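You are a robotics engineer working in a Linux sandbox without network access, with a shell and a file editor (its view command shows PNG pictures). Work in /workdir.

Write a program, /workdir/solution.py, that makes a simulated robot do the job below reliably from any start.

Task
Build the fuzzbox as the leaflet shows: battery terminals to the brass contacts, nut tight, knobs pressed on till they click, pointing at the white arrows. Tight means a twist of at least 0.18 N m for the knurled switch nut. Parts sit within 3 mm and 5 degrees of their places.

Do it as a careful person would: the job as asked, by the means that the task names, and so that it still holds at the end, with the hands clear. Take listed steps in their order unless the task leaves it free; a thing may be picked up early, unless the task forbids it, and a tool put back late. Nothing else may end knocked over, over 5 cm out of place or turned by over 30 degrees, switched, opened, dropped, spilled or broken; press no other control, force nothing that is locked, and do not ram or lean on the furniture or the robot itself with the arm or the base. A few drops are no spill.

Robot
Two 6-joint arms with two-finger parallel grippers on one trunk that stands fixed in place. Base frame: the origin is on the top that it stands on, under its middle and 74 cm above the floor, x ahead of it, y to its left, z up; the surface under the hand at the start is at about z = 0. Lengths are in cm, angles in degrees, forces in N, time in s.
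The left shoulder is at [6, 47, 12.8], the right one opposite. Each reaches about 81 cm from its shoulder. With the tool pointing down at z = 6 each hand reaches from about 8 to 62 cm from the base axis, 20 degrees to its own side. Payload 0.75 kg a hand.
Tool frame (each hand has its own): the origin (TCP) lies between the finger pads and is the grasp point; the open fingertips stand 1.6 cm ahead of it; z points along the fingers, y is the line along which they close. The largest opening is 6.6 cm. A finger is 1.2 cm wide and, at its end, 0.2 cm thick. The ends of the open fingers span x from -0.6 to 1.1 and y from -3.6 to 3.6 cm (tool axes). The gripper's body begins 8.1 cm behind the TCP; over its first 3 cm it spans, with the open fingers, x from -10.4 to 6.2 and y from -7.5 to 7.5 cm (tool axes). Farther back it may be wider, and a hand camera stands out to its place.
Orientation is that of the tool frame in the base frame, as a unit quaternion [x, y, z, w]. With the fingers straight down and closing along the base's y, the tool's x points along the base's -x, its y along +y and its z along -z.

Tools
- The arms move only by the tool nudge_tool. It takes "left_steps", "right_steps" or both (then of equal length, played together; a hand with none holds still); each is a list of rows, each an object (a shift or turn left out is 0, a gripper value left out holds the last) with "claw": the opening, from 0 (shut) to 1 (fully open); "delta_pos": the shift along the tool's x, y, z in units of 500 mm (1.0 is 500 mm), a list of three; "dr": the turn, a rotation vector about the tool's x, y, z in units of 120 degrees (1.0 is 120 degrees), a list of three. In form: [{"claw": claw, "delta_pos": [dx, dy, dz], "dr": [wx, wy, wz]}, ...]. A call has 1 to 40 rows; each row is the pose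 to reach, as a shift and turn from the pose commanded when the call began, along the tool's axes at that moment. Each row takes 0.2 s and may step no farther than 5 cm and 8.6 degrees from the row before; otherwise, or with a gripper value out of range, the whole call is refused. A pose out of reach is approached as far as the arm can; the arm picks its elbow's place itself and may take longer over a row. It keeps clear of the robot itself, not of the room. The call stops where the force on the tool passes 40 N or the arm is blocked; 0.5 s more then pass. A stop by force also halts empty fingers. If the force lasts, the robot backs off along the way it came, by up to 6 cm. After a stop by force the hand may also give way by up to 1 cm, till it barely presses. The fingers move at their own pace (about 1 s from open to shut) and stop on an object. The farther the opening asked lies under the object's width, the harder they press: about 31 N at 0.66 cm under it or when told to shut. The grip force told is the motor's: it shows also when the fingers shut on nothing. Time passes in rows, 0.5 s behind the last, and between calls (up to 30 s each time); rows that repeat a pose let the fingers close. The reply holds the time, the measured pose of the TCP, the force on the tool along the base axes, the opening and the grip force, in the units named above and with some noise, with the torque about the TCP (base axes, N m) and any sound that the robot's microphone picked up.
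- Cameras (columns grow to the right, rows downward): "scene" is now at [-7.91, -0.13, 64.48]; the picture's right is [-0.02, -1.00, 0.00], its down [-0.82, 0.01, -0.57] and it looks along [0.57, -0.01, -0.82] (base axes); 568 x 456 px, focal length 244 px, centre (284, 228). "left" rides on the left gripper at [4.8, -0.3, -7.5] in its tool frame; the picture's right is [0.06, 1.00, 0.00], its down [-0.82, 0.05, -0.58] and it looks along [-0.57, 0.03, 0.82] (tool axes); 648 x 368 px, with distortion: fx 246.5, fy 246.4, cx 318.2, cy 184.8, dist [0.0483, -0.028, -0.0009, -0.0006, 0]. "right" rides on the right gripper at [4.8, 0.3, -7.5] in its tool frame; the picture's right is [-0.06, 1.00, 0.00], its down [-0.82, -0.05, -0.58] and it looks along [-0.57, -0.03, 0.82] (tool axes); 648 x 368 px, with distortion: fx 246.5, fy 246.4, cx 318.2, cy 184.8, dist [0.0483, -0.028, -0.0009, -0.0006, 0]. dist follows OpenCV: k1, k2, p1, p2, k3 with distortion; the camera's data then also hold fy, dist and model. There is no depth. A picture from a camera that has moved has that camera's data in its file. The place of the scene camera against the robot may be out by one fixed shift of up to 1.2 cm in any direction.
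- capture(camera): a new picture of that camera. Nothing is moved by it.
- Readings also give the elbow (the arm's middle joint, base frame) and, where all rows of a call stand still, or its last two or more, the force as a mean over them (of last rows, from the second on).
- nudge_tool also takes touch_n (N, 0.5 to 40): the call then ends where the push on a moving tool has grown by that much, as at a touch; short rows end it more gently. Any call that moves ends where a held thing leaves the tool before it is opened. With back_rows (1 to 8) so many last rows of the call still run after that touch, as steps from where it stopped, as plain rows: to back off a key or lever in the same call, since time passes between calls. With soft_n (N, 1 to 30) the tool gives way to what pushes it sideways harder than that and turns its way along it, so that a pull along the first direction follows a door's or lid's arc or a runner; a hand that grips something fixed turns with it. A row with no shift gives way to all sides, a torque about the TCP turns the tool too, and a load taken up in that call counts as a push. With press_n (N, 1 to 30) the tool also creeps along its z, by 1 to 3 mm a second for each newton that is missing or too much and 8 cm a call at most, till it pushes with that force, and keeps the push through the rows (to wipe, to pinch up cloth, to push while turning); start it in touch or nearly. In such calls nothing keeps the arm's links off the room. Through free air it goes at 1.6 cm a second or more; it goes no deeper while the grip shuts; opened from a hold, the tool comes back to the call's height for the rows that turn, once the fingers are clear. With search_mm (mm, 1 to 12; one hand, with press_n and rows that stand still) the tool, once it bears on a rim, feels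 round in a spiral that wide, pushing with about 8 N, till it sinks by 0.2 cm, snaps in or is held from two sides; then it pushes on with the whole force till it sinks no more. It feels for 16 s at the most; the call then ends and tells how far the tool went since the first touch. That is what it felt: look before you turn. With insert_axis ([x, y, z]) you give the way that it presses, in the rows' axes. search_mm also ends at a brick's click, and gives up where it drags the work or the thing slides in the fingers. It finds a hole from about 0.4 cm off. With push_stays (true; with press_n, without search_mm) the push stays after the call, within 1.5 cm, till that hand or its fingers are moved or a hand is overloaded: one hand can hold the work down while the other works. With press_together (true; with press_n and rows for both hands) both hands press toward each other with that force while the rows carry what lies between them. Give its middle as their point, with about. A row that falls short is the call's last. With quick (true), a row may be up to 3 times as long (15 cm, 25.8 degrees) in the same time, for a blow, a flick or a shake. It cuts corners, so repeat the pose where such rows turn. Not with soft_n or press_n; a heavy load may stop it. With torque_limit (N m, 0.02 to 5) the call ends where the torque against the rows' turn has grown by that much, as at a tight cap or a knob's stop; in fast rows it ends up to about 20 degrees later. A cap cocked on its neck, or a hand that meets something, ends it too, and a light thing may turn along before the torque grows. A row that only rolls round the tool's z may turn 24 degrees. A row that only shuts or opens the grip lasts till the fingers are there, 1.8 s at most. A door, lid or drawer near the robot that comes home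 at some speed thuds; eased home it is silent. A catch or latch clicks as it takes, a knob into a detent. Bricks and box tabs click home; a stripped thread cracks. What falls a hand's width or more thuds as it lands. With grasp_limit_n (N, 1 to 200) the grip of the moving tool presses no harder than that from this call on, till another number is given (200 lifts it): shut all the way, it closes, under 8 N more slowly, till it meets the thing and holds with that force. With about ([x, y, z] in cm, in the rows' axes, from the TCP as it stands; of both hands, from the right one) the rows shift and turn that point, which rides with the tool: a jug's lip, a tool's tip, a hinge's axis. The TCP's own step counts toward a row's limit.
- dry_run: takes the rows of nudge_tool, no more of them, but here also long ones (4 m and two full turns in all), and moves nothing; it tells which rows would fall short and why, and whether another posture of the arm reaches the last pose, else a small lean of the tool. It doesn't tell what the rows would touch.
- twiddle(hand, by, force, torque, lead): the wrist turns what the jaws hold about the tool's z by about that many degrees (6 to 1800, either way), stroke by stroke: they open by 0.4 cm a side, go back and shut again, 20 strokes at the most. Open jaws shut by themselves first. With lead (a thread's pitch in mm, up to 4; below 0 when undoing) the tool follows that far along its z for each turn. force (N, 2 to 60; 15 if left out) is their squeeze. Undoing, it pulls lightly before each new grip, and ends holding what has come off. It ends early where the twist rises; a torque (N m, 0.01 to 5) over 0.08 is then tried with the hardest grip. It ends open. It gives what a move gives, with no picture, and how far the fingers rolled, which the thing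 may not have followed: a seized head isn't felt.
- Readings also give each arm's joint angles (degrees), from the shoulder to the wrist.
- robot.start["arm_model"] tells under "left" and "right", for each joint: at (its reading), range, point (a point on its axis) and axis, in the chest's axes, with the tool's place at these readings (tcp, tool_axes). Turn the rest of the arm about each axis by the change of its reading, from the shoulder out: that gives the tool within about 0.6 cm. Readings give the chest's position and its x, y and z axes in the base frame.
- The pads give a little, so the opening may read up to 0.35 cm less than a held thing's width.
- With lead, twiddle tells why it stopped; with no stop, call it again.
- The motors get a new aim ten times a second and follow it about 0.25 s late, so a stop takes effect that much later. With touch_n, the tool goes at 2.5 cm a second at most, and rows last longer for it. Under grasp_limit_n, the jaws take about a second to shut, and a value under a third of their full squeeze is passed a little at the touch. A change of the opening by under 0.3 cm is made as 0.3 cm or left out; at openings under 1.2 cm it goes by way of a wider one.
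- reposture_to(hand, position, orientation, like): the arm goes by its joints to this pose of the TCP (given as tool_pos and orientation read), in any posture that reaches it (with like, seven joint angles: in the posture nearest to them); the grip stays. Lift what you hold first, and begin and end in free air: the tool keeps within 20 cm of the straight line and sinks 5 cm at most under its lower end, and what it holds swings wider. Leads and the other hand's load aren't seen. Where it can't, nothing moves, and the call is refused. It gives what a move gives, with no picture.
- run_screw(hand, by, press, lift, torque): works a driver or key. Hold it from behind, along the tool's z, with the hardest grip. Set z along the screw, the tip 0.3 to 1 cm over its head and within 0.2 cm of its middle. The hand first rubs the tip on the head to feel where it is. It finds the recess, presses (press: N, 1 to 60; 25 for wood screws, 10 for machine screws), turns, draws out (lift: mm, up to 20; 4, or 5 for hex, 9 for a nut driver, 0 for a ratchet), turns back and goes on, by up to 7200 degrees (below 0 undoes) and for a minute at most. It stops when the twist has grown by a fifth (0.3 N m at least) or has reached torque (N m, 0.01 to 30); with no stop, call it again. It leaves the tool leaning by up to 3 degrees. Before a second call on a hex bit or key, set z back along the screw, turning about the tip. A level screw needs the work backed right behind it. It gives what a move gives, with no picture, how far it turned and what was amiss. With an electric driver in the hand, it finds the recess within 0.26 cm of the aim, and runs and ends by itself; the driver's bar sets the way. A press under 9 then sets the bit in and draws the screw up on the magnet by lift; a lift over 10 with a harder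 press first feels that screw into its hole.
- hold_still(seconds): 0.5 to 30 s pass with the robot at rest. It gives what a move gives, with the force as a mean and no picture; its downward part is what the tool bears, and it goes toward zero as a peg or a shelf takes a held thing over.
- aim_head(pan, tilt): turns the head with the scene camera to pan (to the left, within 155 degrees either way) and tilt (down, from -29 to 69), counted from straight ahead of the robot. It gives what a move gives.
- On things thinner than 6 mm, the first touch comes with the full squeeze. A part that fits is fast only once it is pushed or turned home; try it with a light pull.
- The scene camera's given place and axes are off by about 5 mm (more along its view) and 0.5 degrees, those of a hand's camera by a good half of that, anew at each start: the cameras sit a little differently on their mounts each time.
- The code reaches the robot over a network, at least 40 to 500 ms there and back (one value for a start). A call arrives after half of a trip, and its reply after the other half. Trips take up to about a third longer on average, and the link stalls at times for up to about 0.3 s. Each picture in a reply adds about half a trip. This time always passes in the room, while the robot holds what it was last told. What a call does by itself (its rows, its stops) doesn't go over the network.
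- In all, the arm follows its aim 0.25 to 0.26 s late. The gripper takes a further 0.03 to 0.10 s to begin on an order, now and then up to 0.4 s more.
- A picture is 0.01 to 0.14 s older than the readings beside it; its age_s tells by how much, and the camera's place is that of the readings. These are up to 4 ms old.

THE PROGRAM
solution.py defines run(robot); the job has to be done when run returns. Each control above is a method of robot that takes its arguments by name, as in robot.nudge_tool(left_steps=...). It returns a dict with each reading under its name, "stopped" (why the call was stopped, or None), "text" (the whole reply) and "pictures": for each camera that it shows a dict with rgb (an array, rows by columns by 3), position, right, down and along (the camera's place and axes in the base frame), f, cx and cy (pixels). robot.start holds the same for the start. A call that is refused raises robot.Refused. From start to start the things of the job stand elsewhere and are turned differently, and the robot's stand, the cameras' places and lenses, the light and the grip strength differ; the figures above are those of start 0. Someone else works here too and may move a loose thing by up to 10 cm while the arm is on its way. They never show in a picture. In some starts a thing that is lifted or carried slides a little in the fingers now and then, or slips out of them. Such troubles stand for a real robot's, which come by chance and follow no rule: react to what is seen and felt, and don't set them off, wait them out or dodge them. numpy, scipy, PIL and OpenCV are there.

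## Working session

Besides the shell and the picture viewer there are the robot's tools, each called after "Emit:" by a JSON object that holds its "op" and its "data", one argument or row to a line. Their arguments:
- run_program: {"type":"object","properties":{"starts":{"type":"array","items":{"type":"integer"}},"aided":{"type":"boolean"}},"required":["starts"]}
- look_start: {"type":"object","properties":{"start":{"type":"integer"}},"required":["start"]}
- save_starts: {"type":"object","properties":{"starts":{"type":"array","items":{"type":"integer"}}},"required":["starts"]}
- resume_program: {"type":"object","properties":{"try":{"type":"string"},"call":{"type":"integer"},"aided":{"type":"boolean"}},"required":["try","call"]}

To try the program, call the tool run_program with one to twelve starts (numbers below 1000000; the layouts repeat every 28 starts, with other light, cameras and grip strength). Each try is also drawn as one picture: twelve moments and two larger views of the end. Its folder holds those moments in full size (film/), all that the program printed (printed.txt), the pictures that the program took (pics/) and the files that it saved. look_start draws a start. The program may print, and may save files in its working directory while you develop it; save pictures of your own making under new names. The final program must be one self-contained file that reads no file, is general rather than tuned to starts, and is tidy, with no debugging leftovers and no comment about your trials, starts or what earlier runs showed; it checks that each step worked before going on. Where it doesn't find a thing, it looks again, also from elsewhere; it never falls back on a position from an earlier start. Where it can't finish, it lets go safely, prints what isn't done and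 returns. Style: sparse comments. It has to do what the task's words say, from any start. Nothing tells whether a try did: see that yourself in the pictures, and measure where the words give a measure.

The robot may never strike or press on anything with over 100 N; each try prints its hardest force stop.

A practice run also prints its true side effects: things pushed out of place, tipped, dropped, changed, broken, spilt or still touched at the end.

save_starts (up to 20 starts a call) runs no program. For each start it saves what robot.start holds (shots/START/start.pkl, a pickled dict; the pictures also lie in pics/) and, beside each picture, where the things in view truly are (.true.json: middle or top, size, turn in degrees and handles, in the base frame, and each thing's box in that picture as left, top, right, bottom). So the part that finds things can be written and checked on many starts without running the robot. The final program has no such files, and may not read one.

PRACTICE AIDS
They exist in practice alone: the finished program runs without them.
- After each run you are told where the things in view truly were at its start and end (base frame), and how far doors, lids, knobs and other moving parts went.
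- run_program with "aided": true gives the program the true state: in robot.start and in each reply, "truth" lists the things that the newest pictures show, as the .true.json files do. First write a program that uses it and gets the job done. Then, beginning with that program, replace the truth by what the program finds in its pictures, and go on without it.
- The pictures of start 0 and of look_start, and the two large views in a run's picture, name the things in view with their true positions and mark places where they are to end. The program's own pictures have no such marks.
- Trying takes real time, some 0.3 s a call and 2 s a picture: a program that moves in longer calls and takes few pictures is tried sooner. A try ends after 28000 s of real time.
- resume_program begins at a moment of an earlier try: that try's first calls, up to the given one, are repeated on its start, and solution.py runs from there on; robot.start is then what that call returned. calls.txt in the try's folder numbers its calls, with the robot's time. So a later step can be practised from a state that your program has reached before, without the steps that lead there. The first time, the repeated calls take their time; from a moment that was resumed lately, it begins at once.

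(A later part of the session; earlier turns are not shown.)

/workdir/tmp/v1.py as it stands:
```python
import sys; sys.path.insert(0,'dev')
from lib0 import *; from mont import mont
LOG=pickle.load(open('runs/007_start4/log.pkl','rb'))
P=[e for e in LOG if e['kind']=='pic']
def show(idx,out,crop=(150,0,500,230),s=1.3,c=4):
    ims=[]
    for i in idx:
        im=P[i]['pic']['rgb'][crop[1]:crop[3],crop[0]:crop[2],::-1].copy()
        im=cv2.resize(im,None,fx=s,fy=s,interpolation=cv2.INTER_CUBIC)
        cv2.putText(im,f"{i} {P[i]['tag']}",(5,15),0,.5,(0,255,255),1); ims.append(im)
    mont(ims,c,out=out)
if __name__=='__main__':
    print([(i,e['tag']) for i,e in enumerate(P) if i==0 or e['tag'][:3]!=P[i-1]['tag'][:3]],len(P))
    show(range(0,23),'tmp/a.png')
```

View /workdir/tmp/a.png

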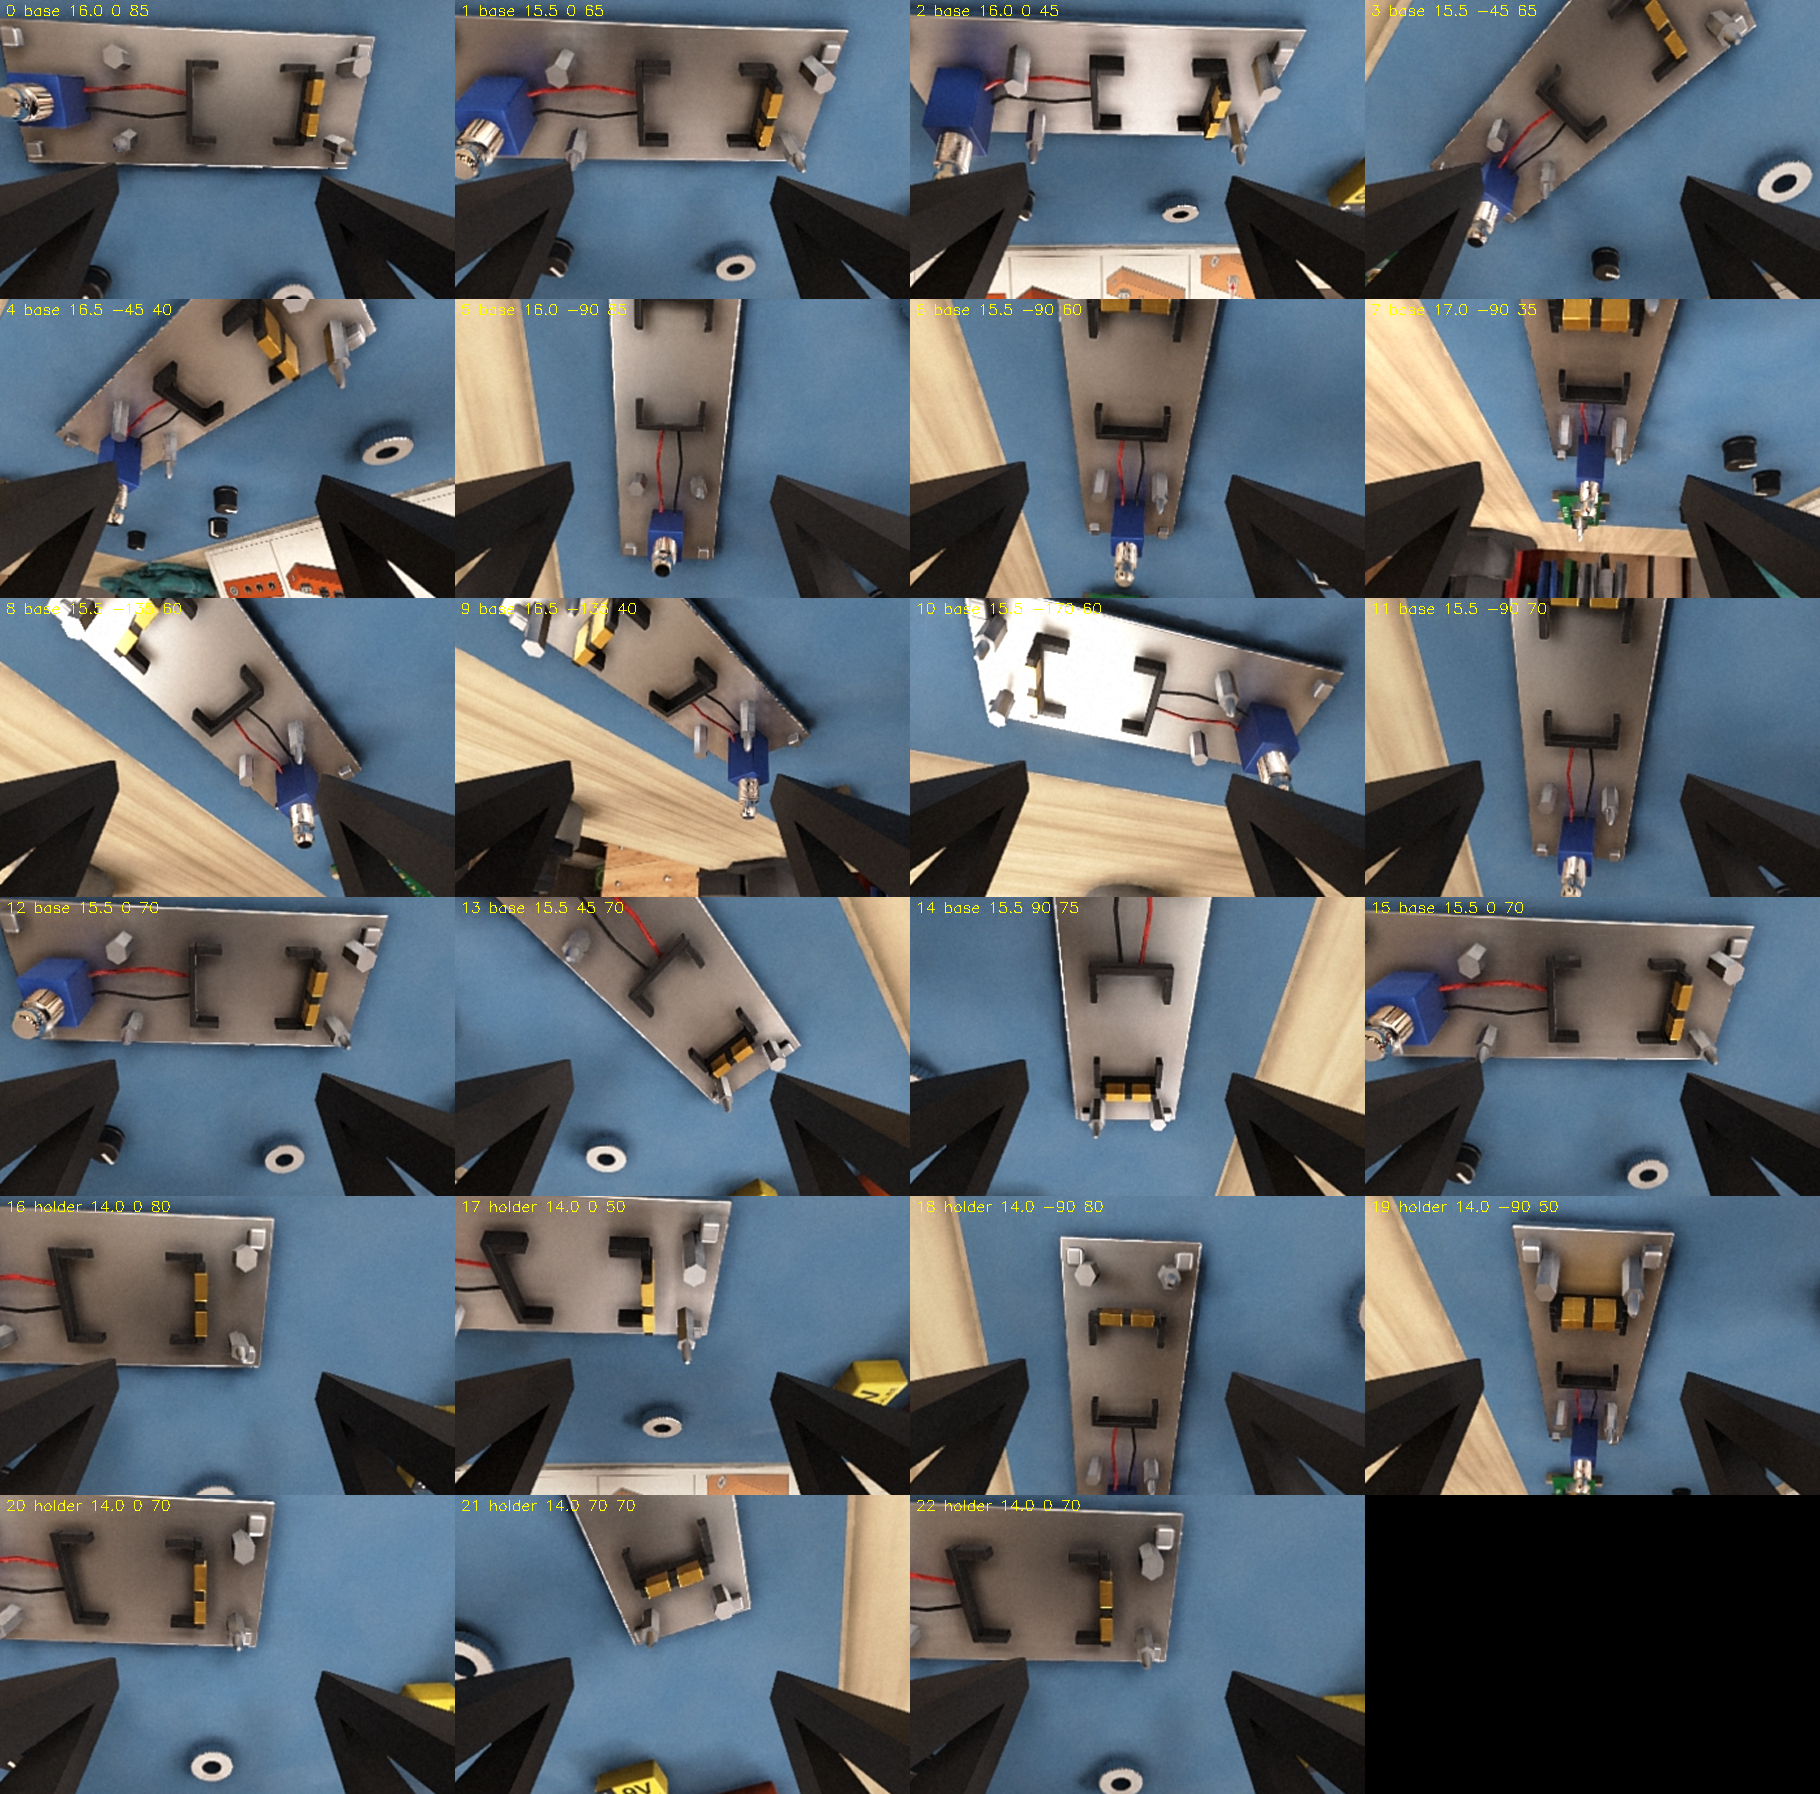

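```bash
cd /workdir; cat > tmp/v2.py <<'EOF'
from v1 import *
show([23,24,25,26,27,31,33,34,35,36,40,42,43,44,45,47,50,52,80,82],'tmp/a.png')
show([77,78,68,70],'tmp/b.png',crop=(170,0,490,190),s=2.6,c=2)
EOF
PYTHONPATH=tmp python3 tmp/v2.py
```

```text
Traceback (most recent call last):
  File "/workdir/tmp/v2.py", line 1, in <module>
    from v1 import *
  File "/workdir/tmp/v1.py", line 2, in <module>
    from lib0 import *; from mont import mont
    ^^^^^^^^^^^^^^^^^^
  File "/workdir/dev/lib0.py", line 1, in <module>
    import numpy as np, cv2, pickle, time
ModuleNotFoundError: No module named 'cv2'
```

View /workdir/tmp/a.png

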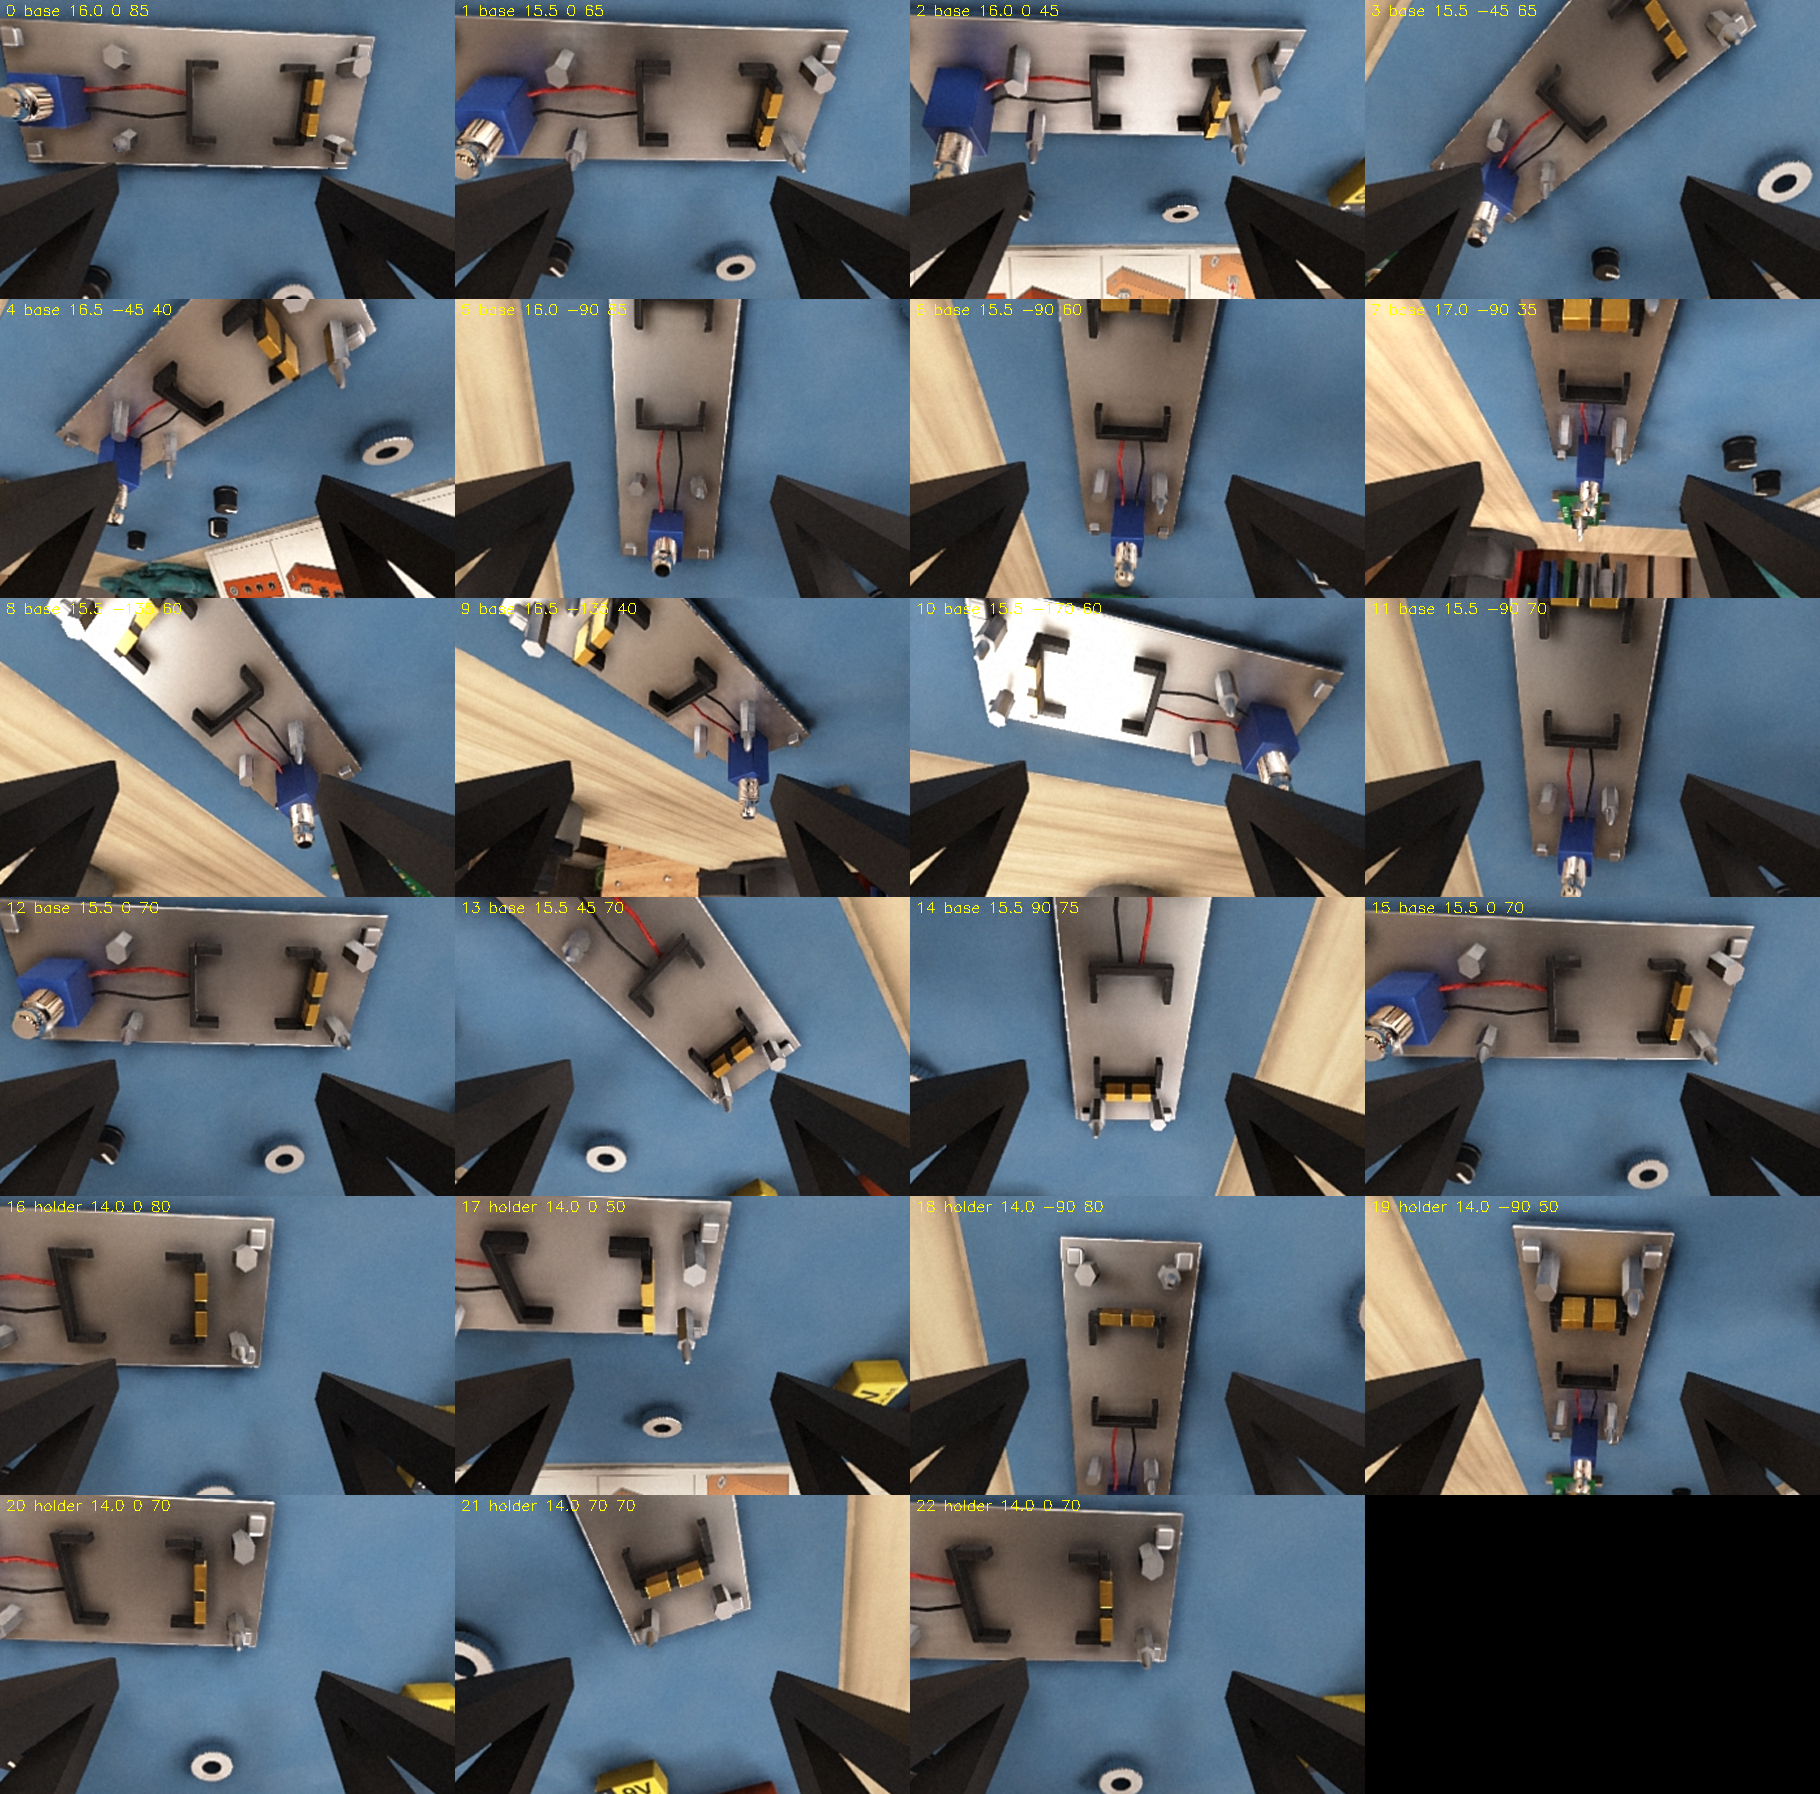

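View /workdir/tmp/b.png

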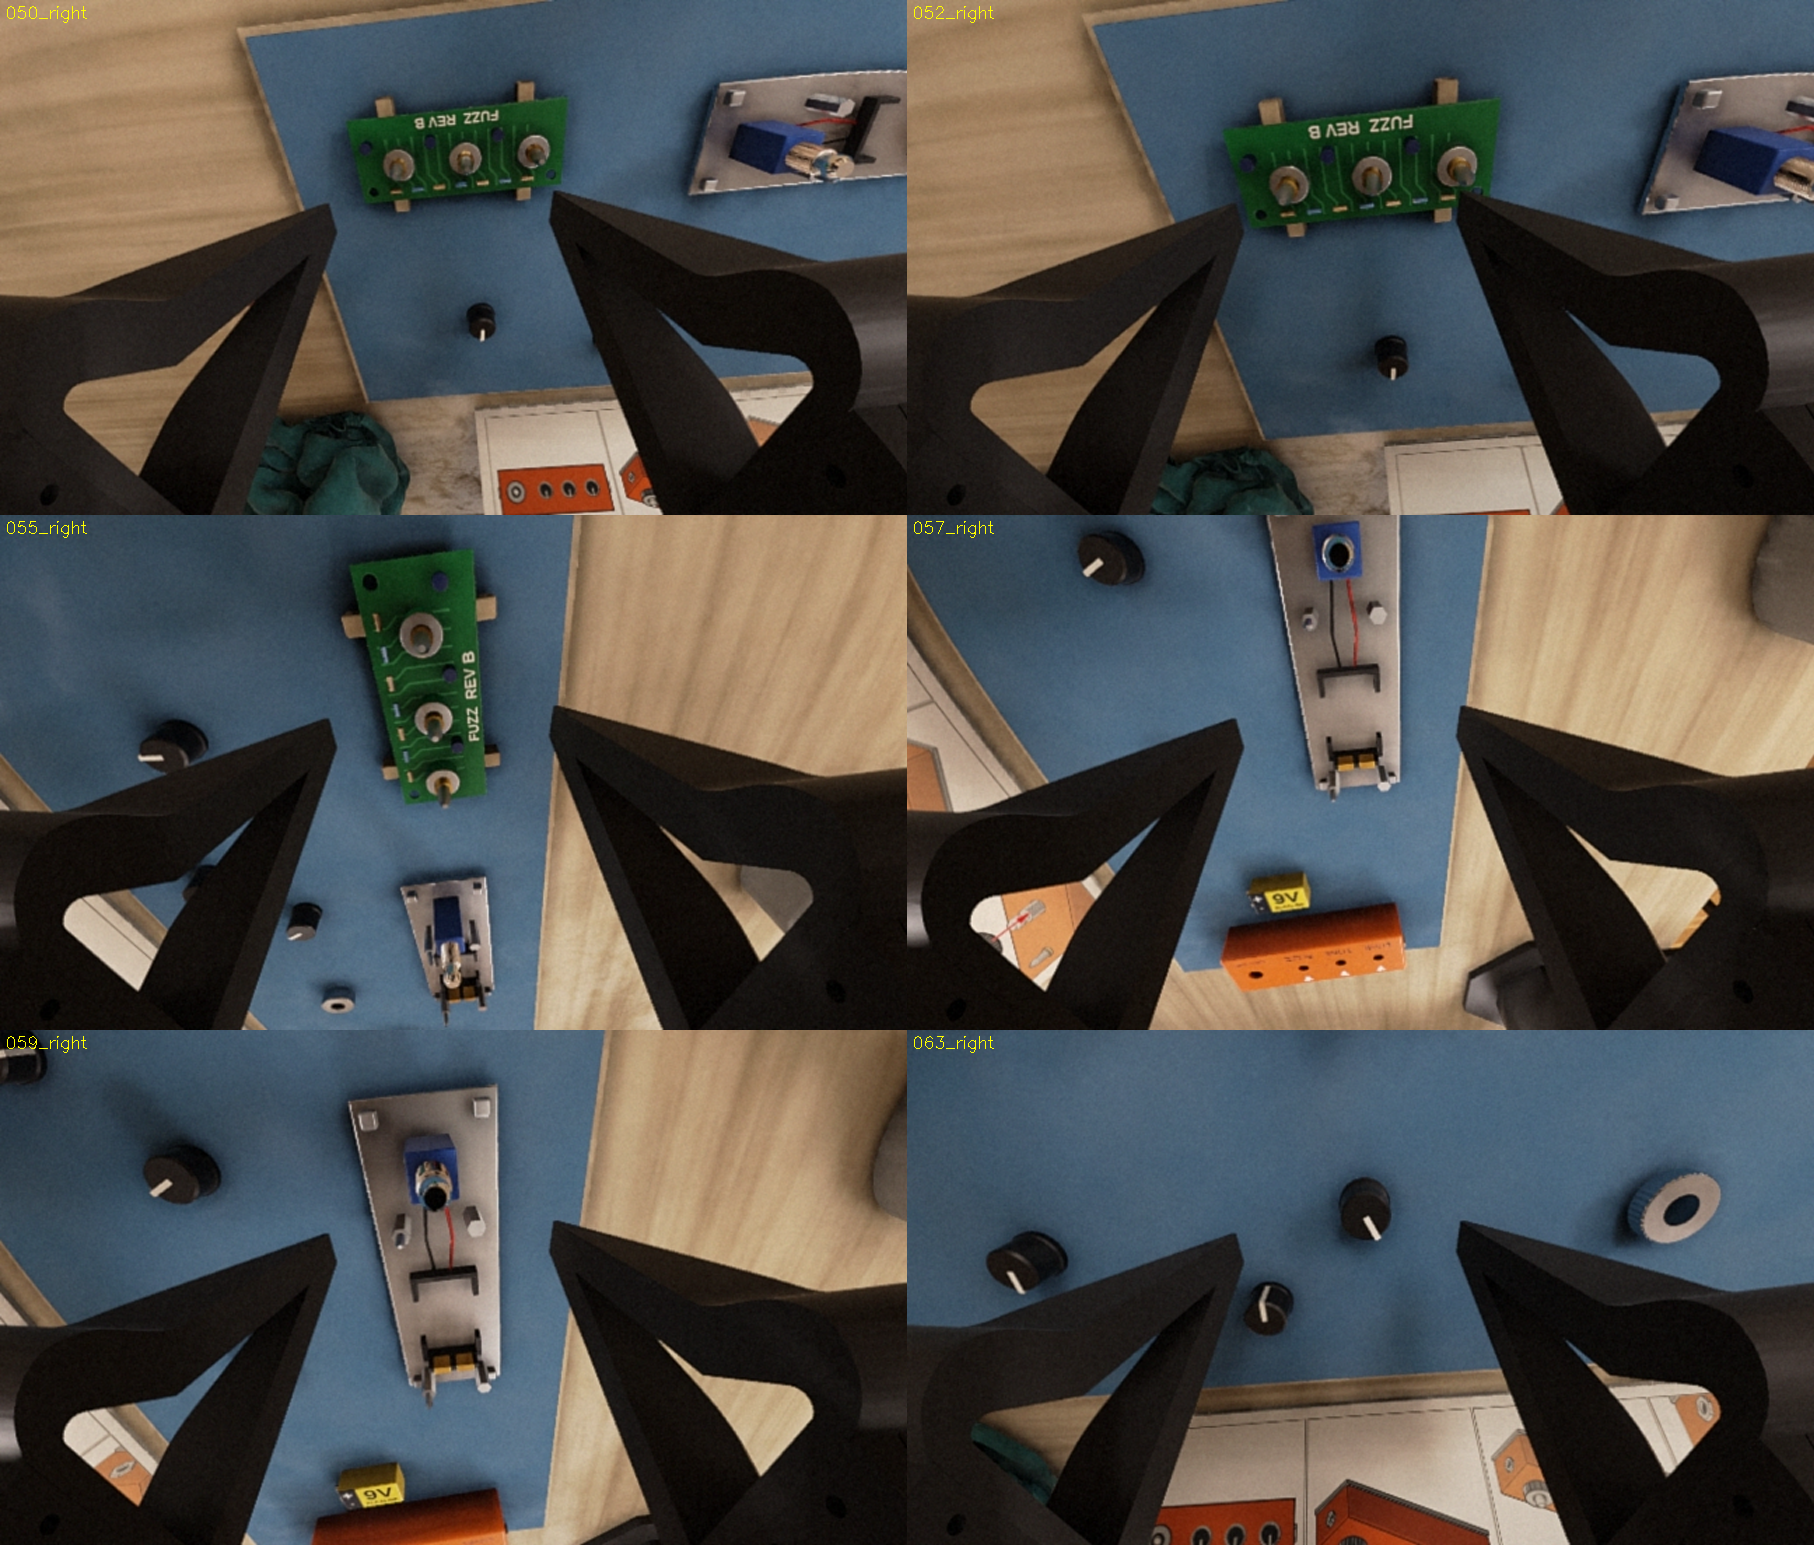

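```bash
cd /workdir; rm tmp/a.png tmp/b.png; python3 tmp/v2.py; ls tmp
```

```text
a.png
an1.py
b.png
v1.py
v2.py
```

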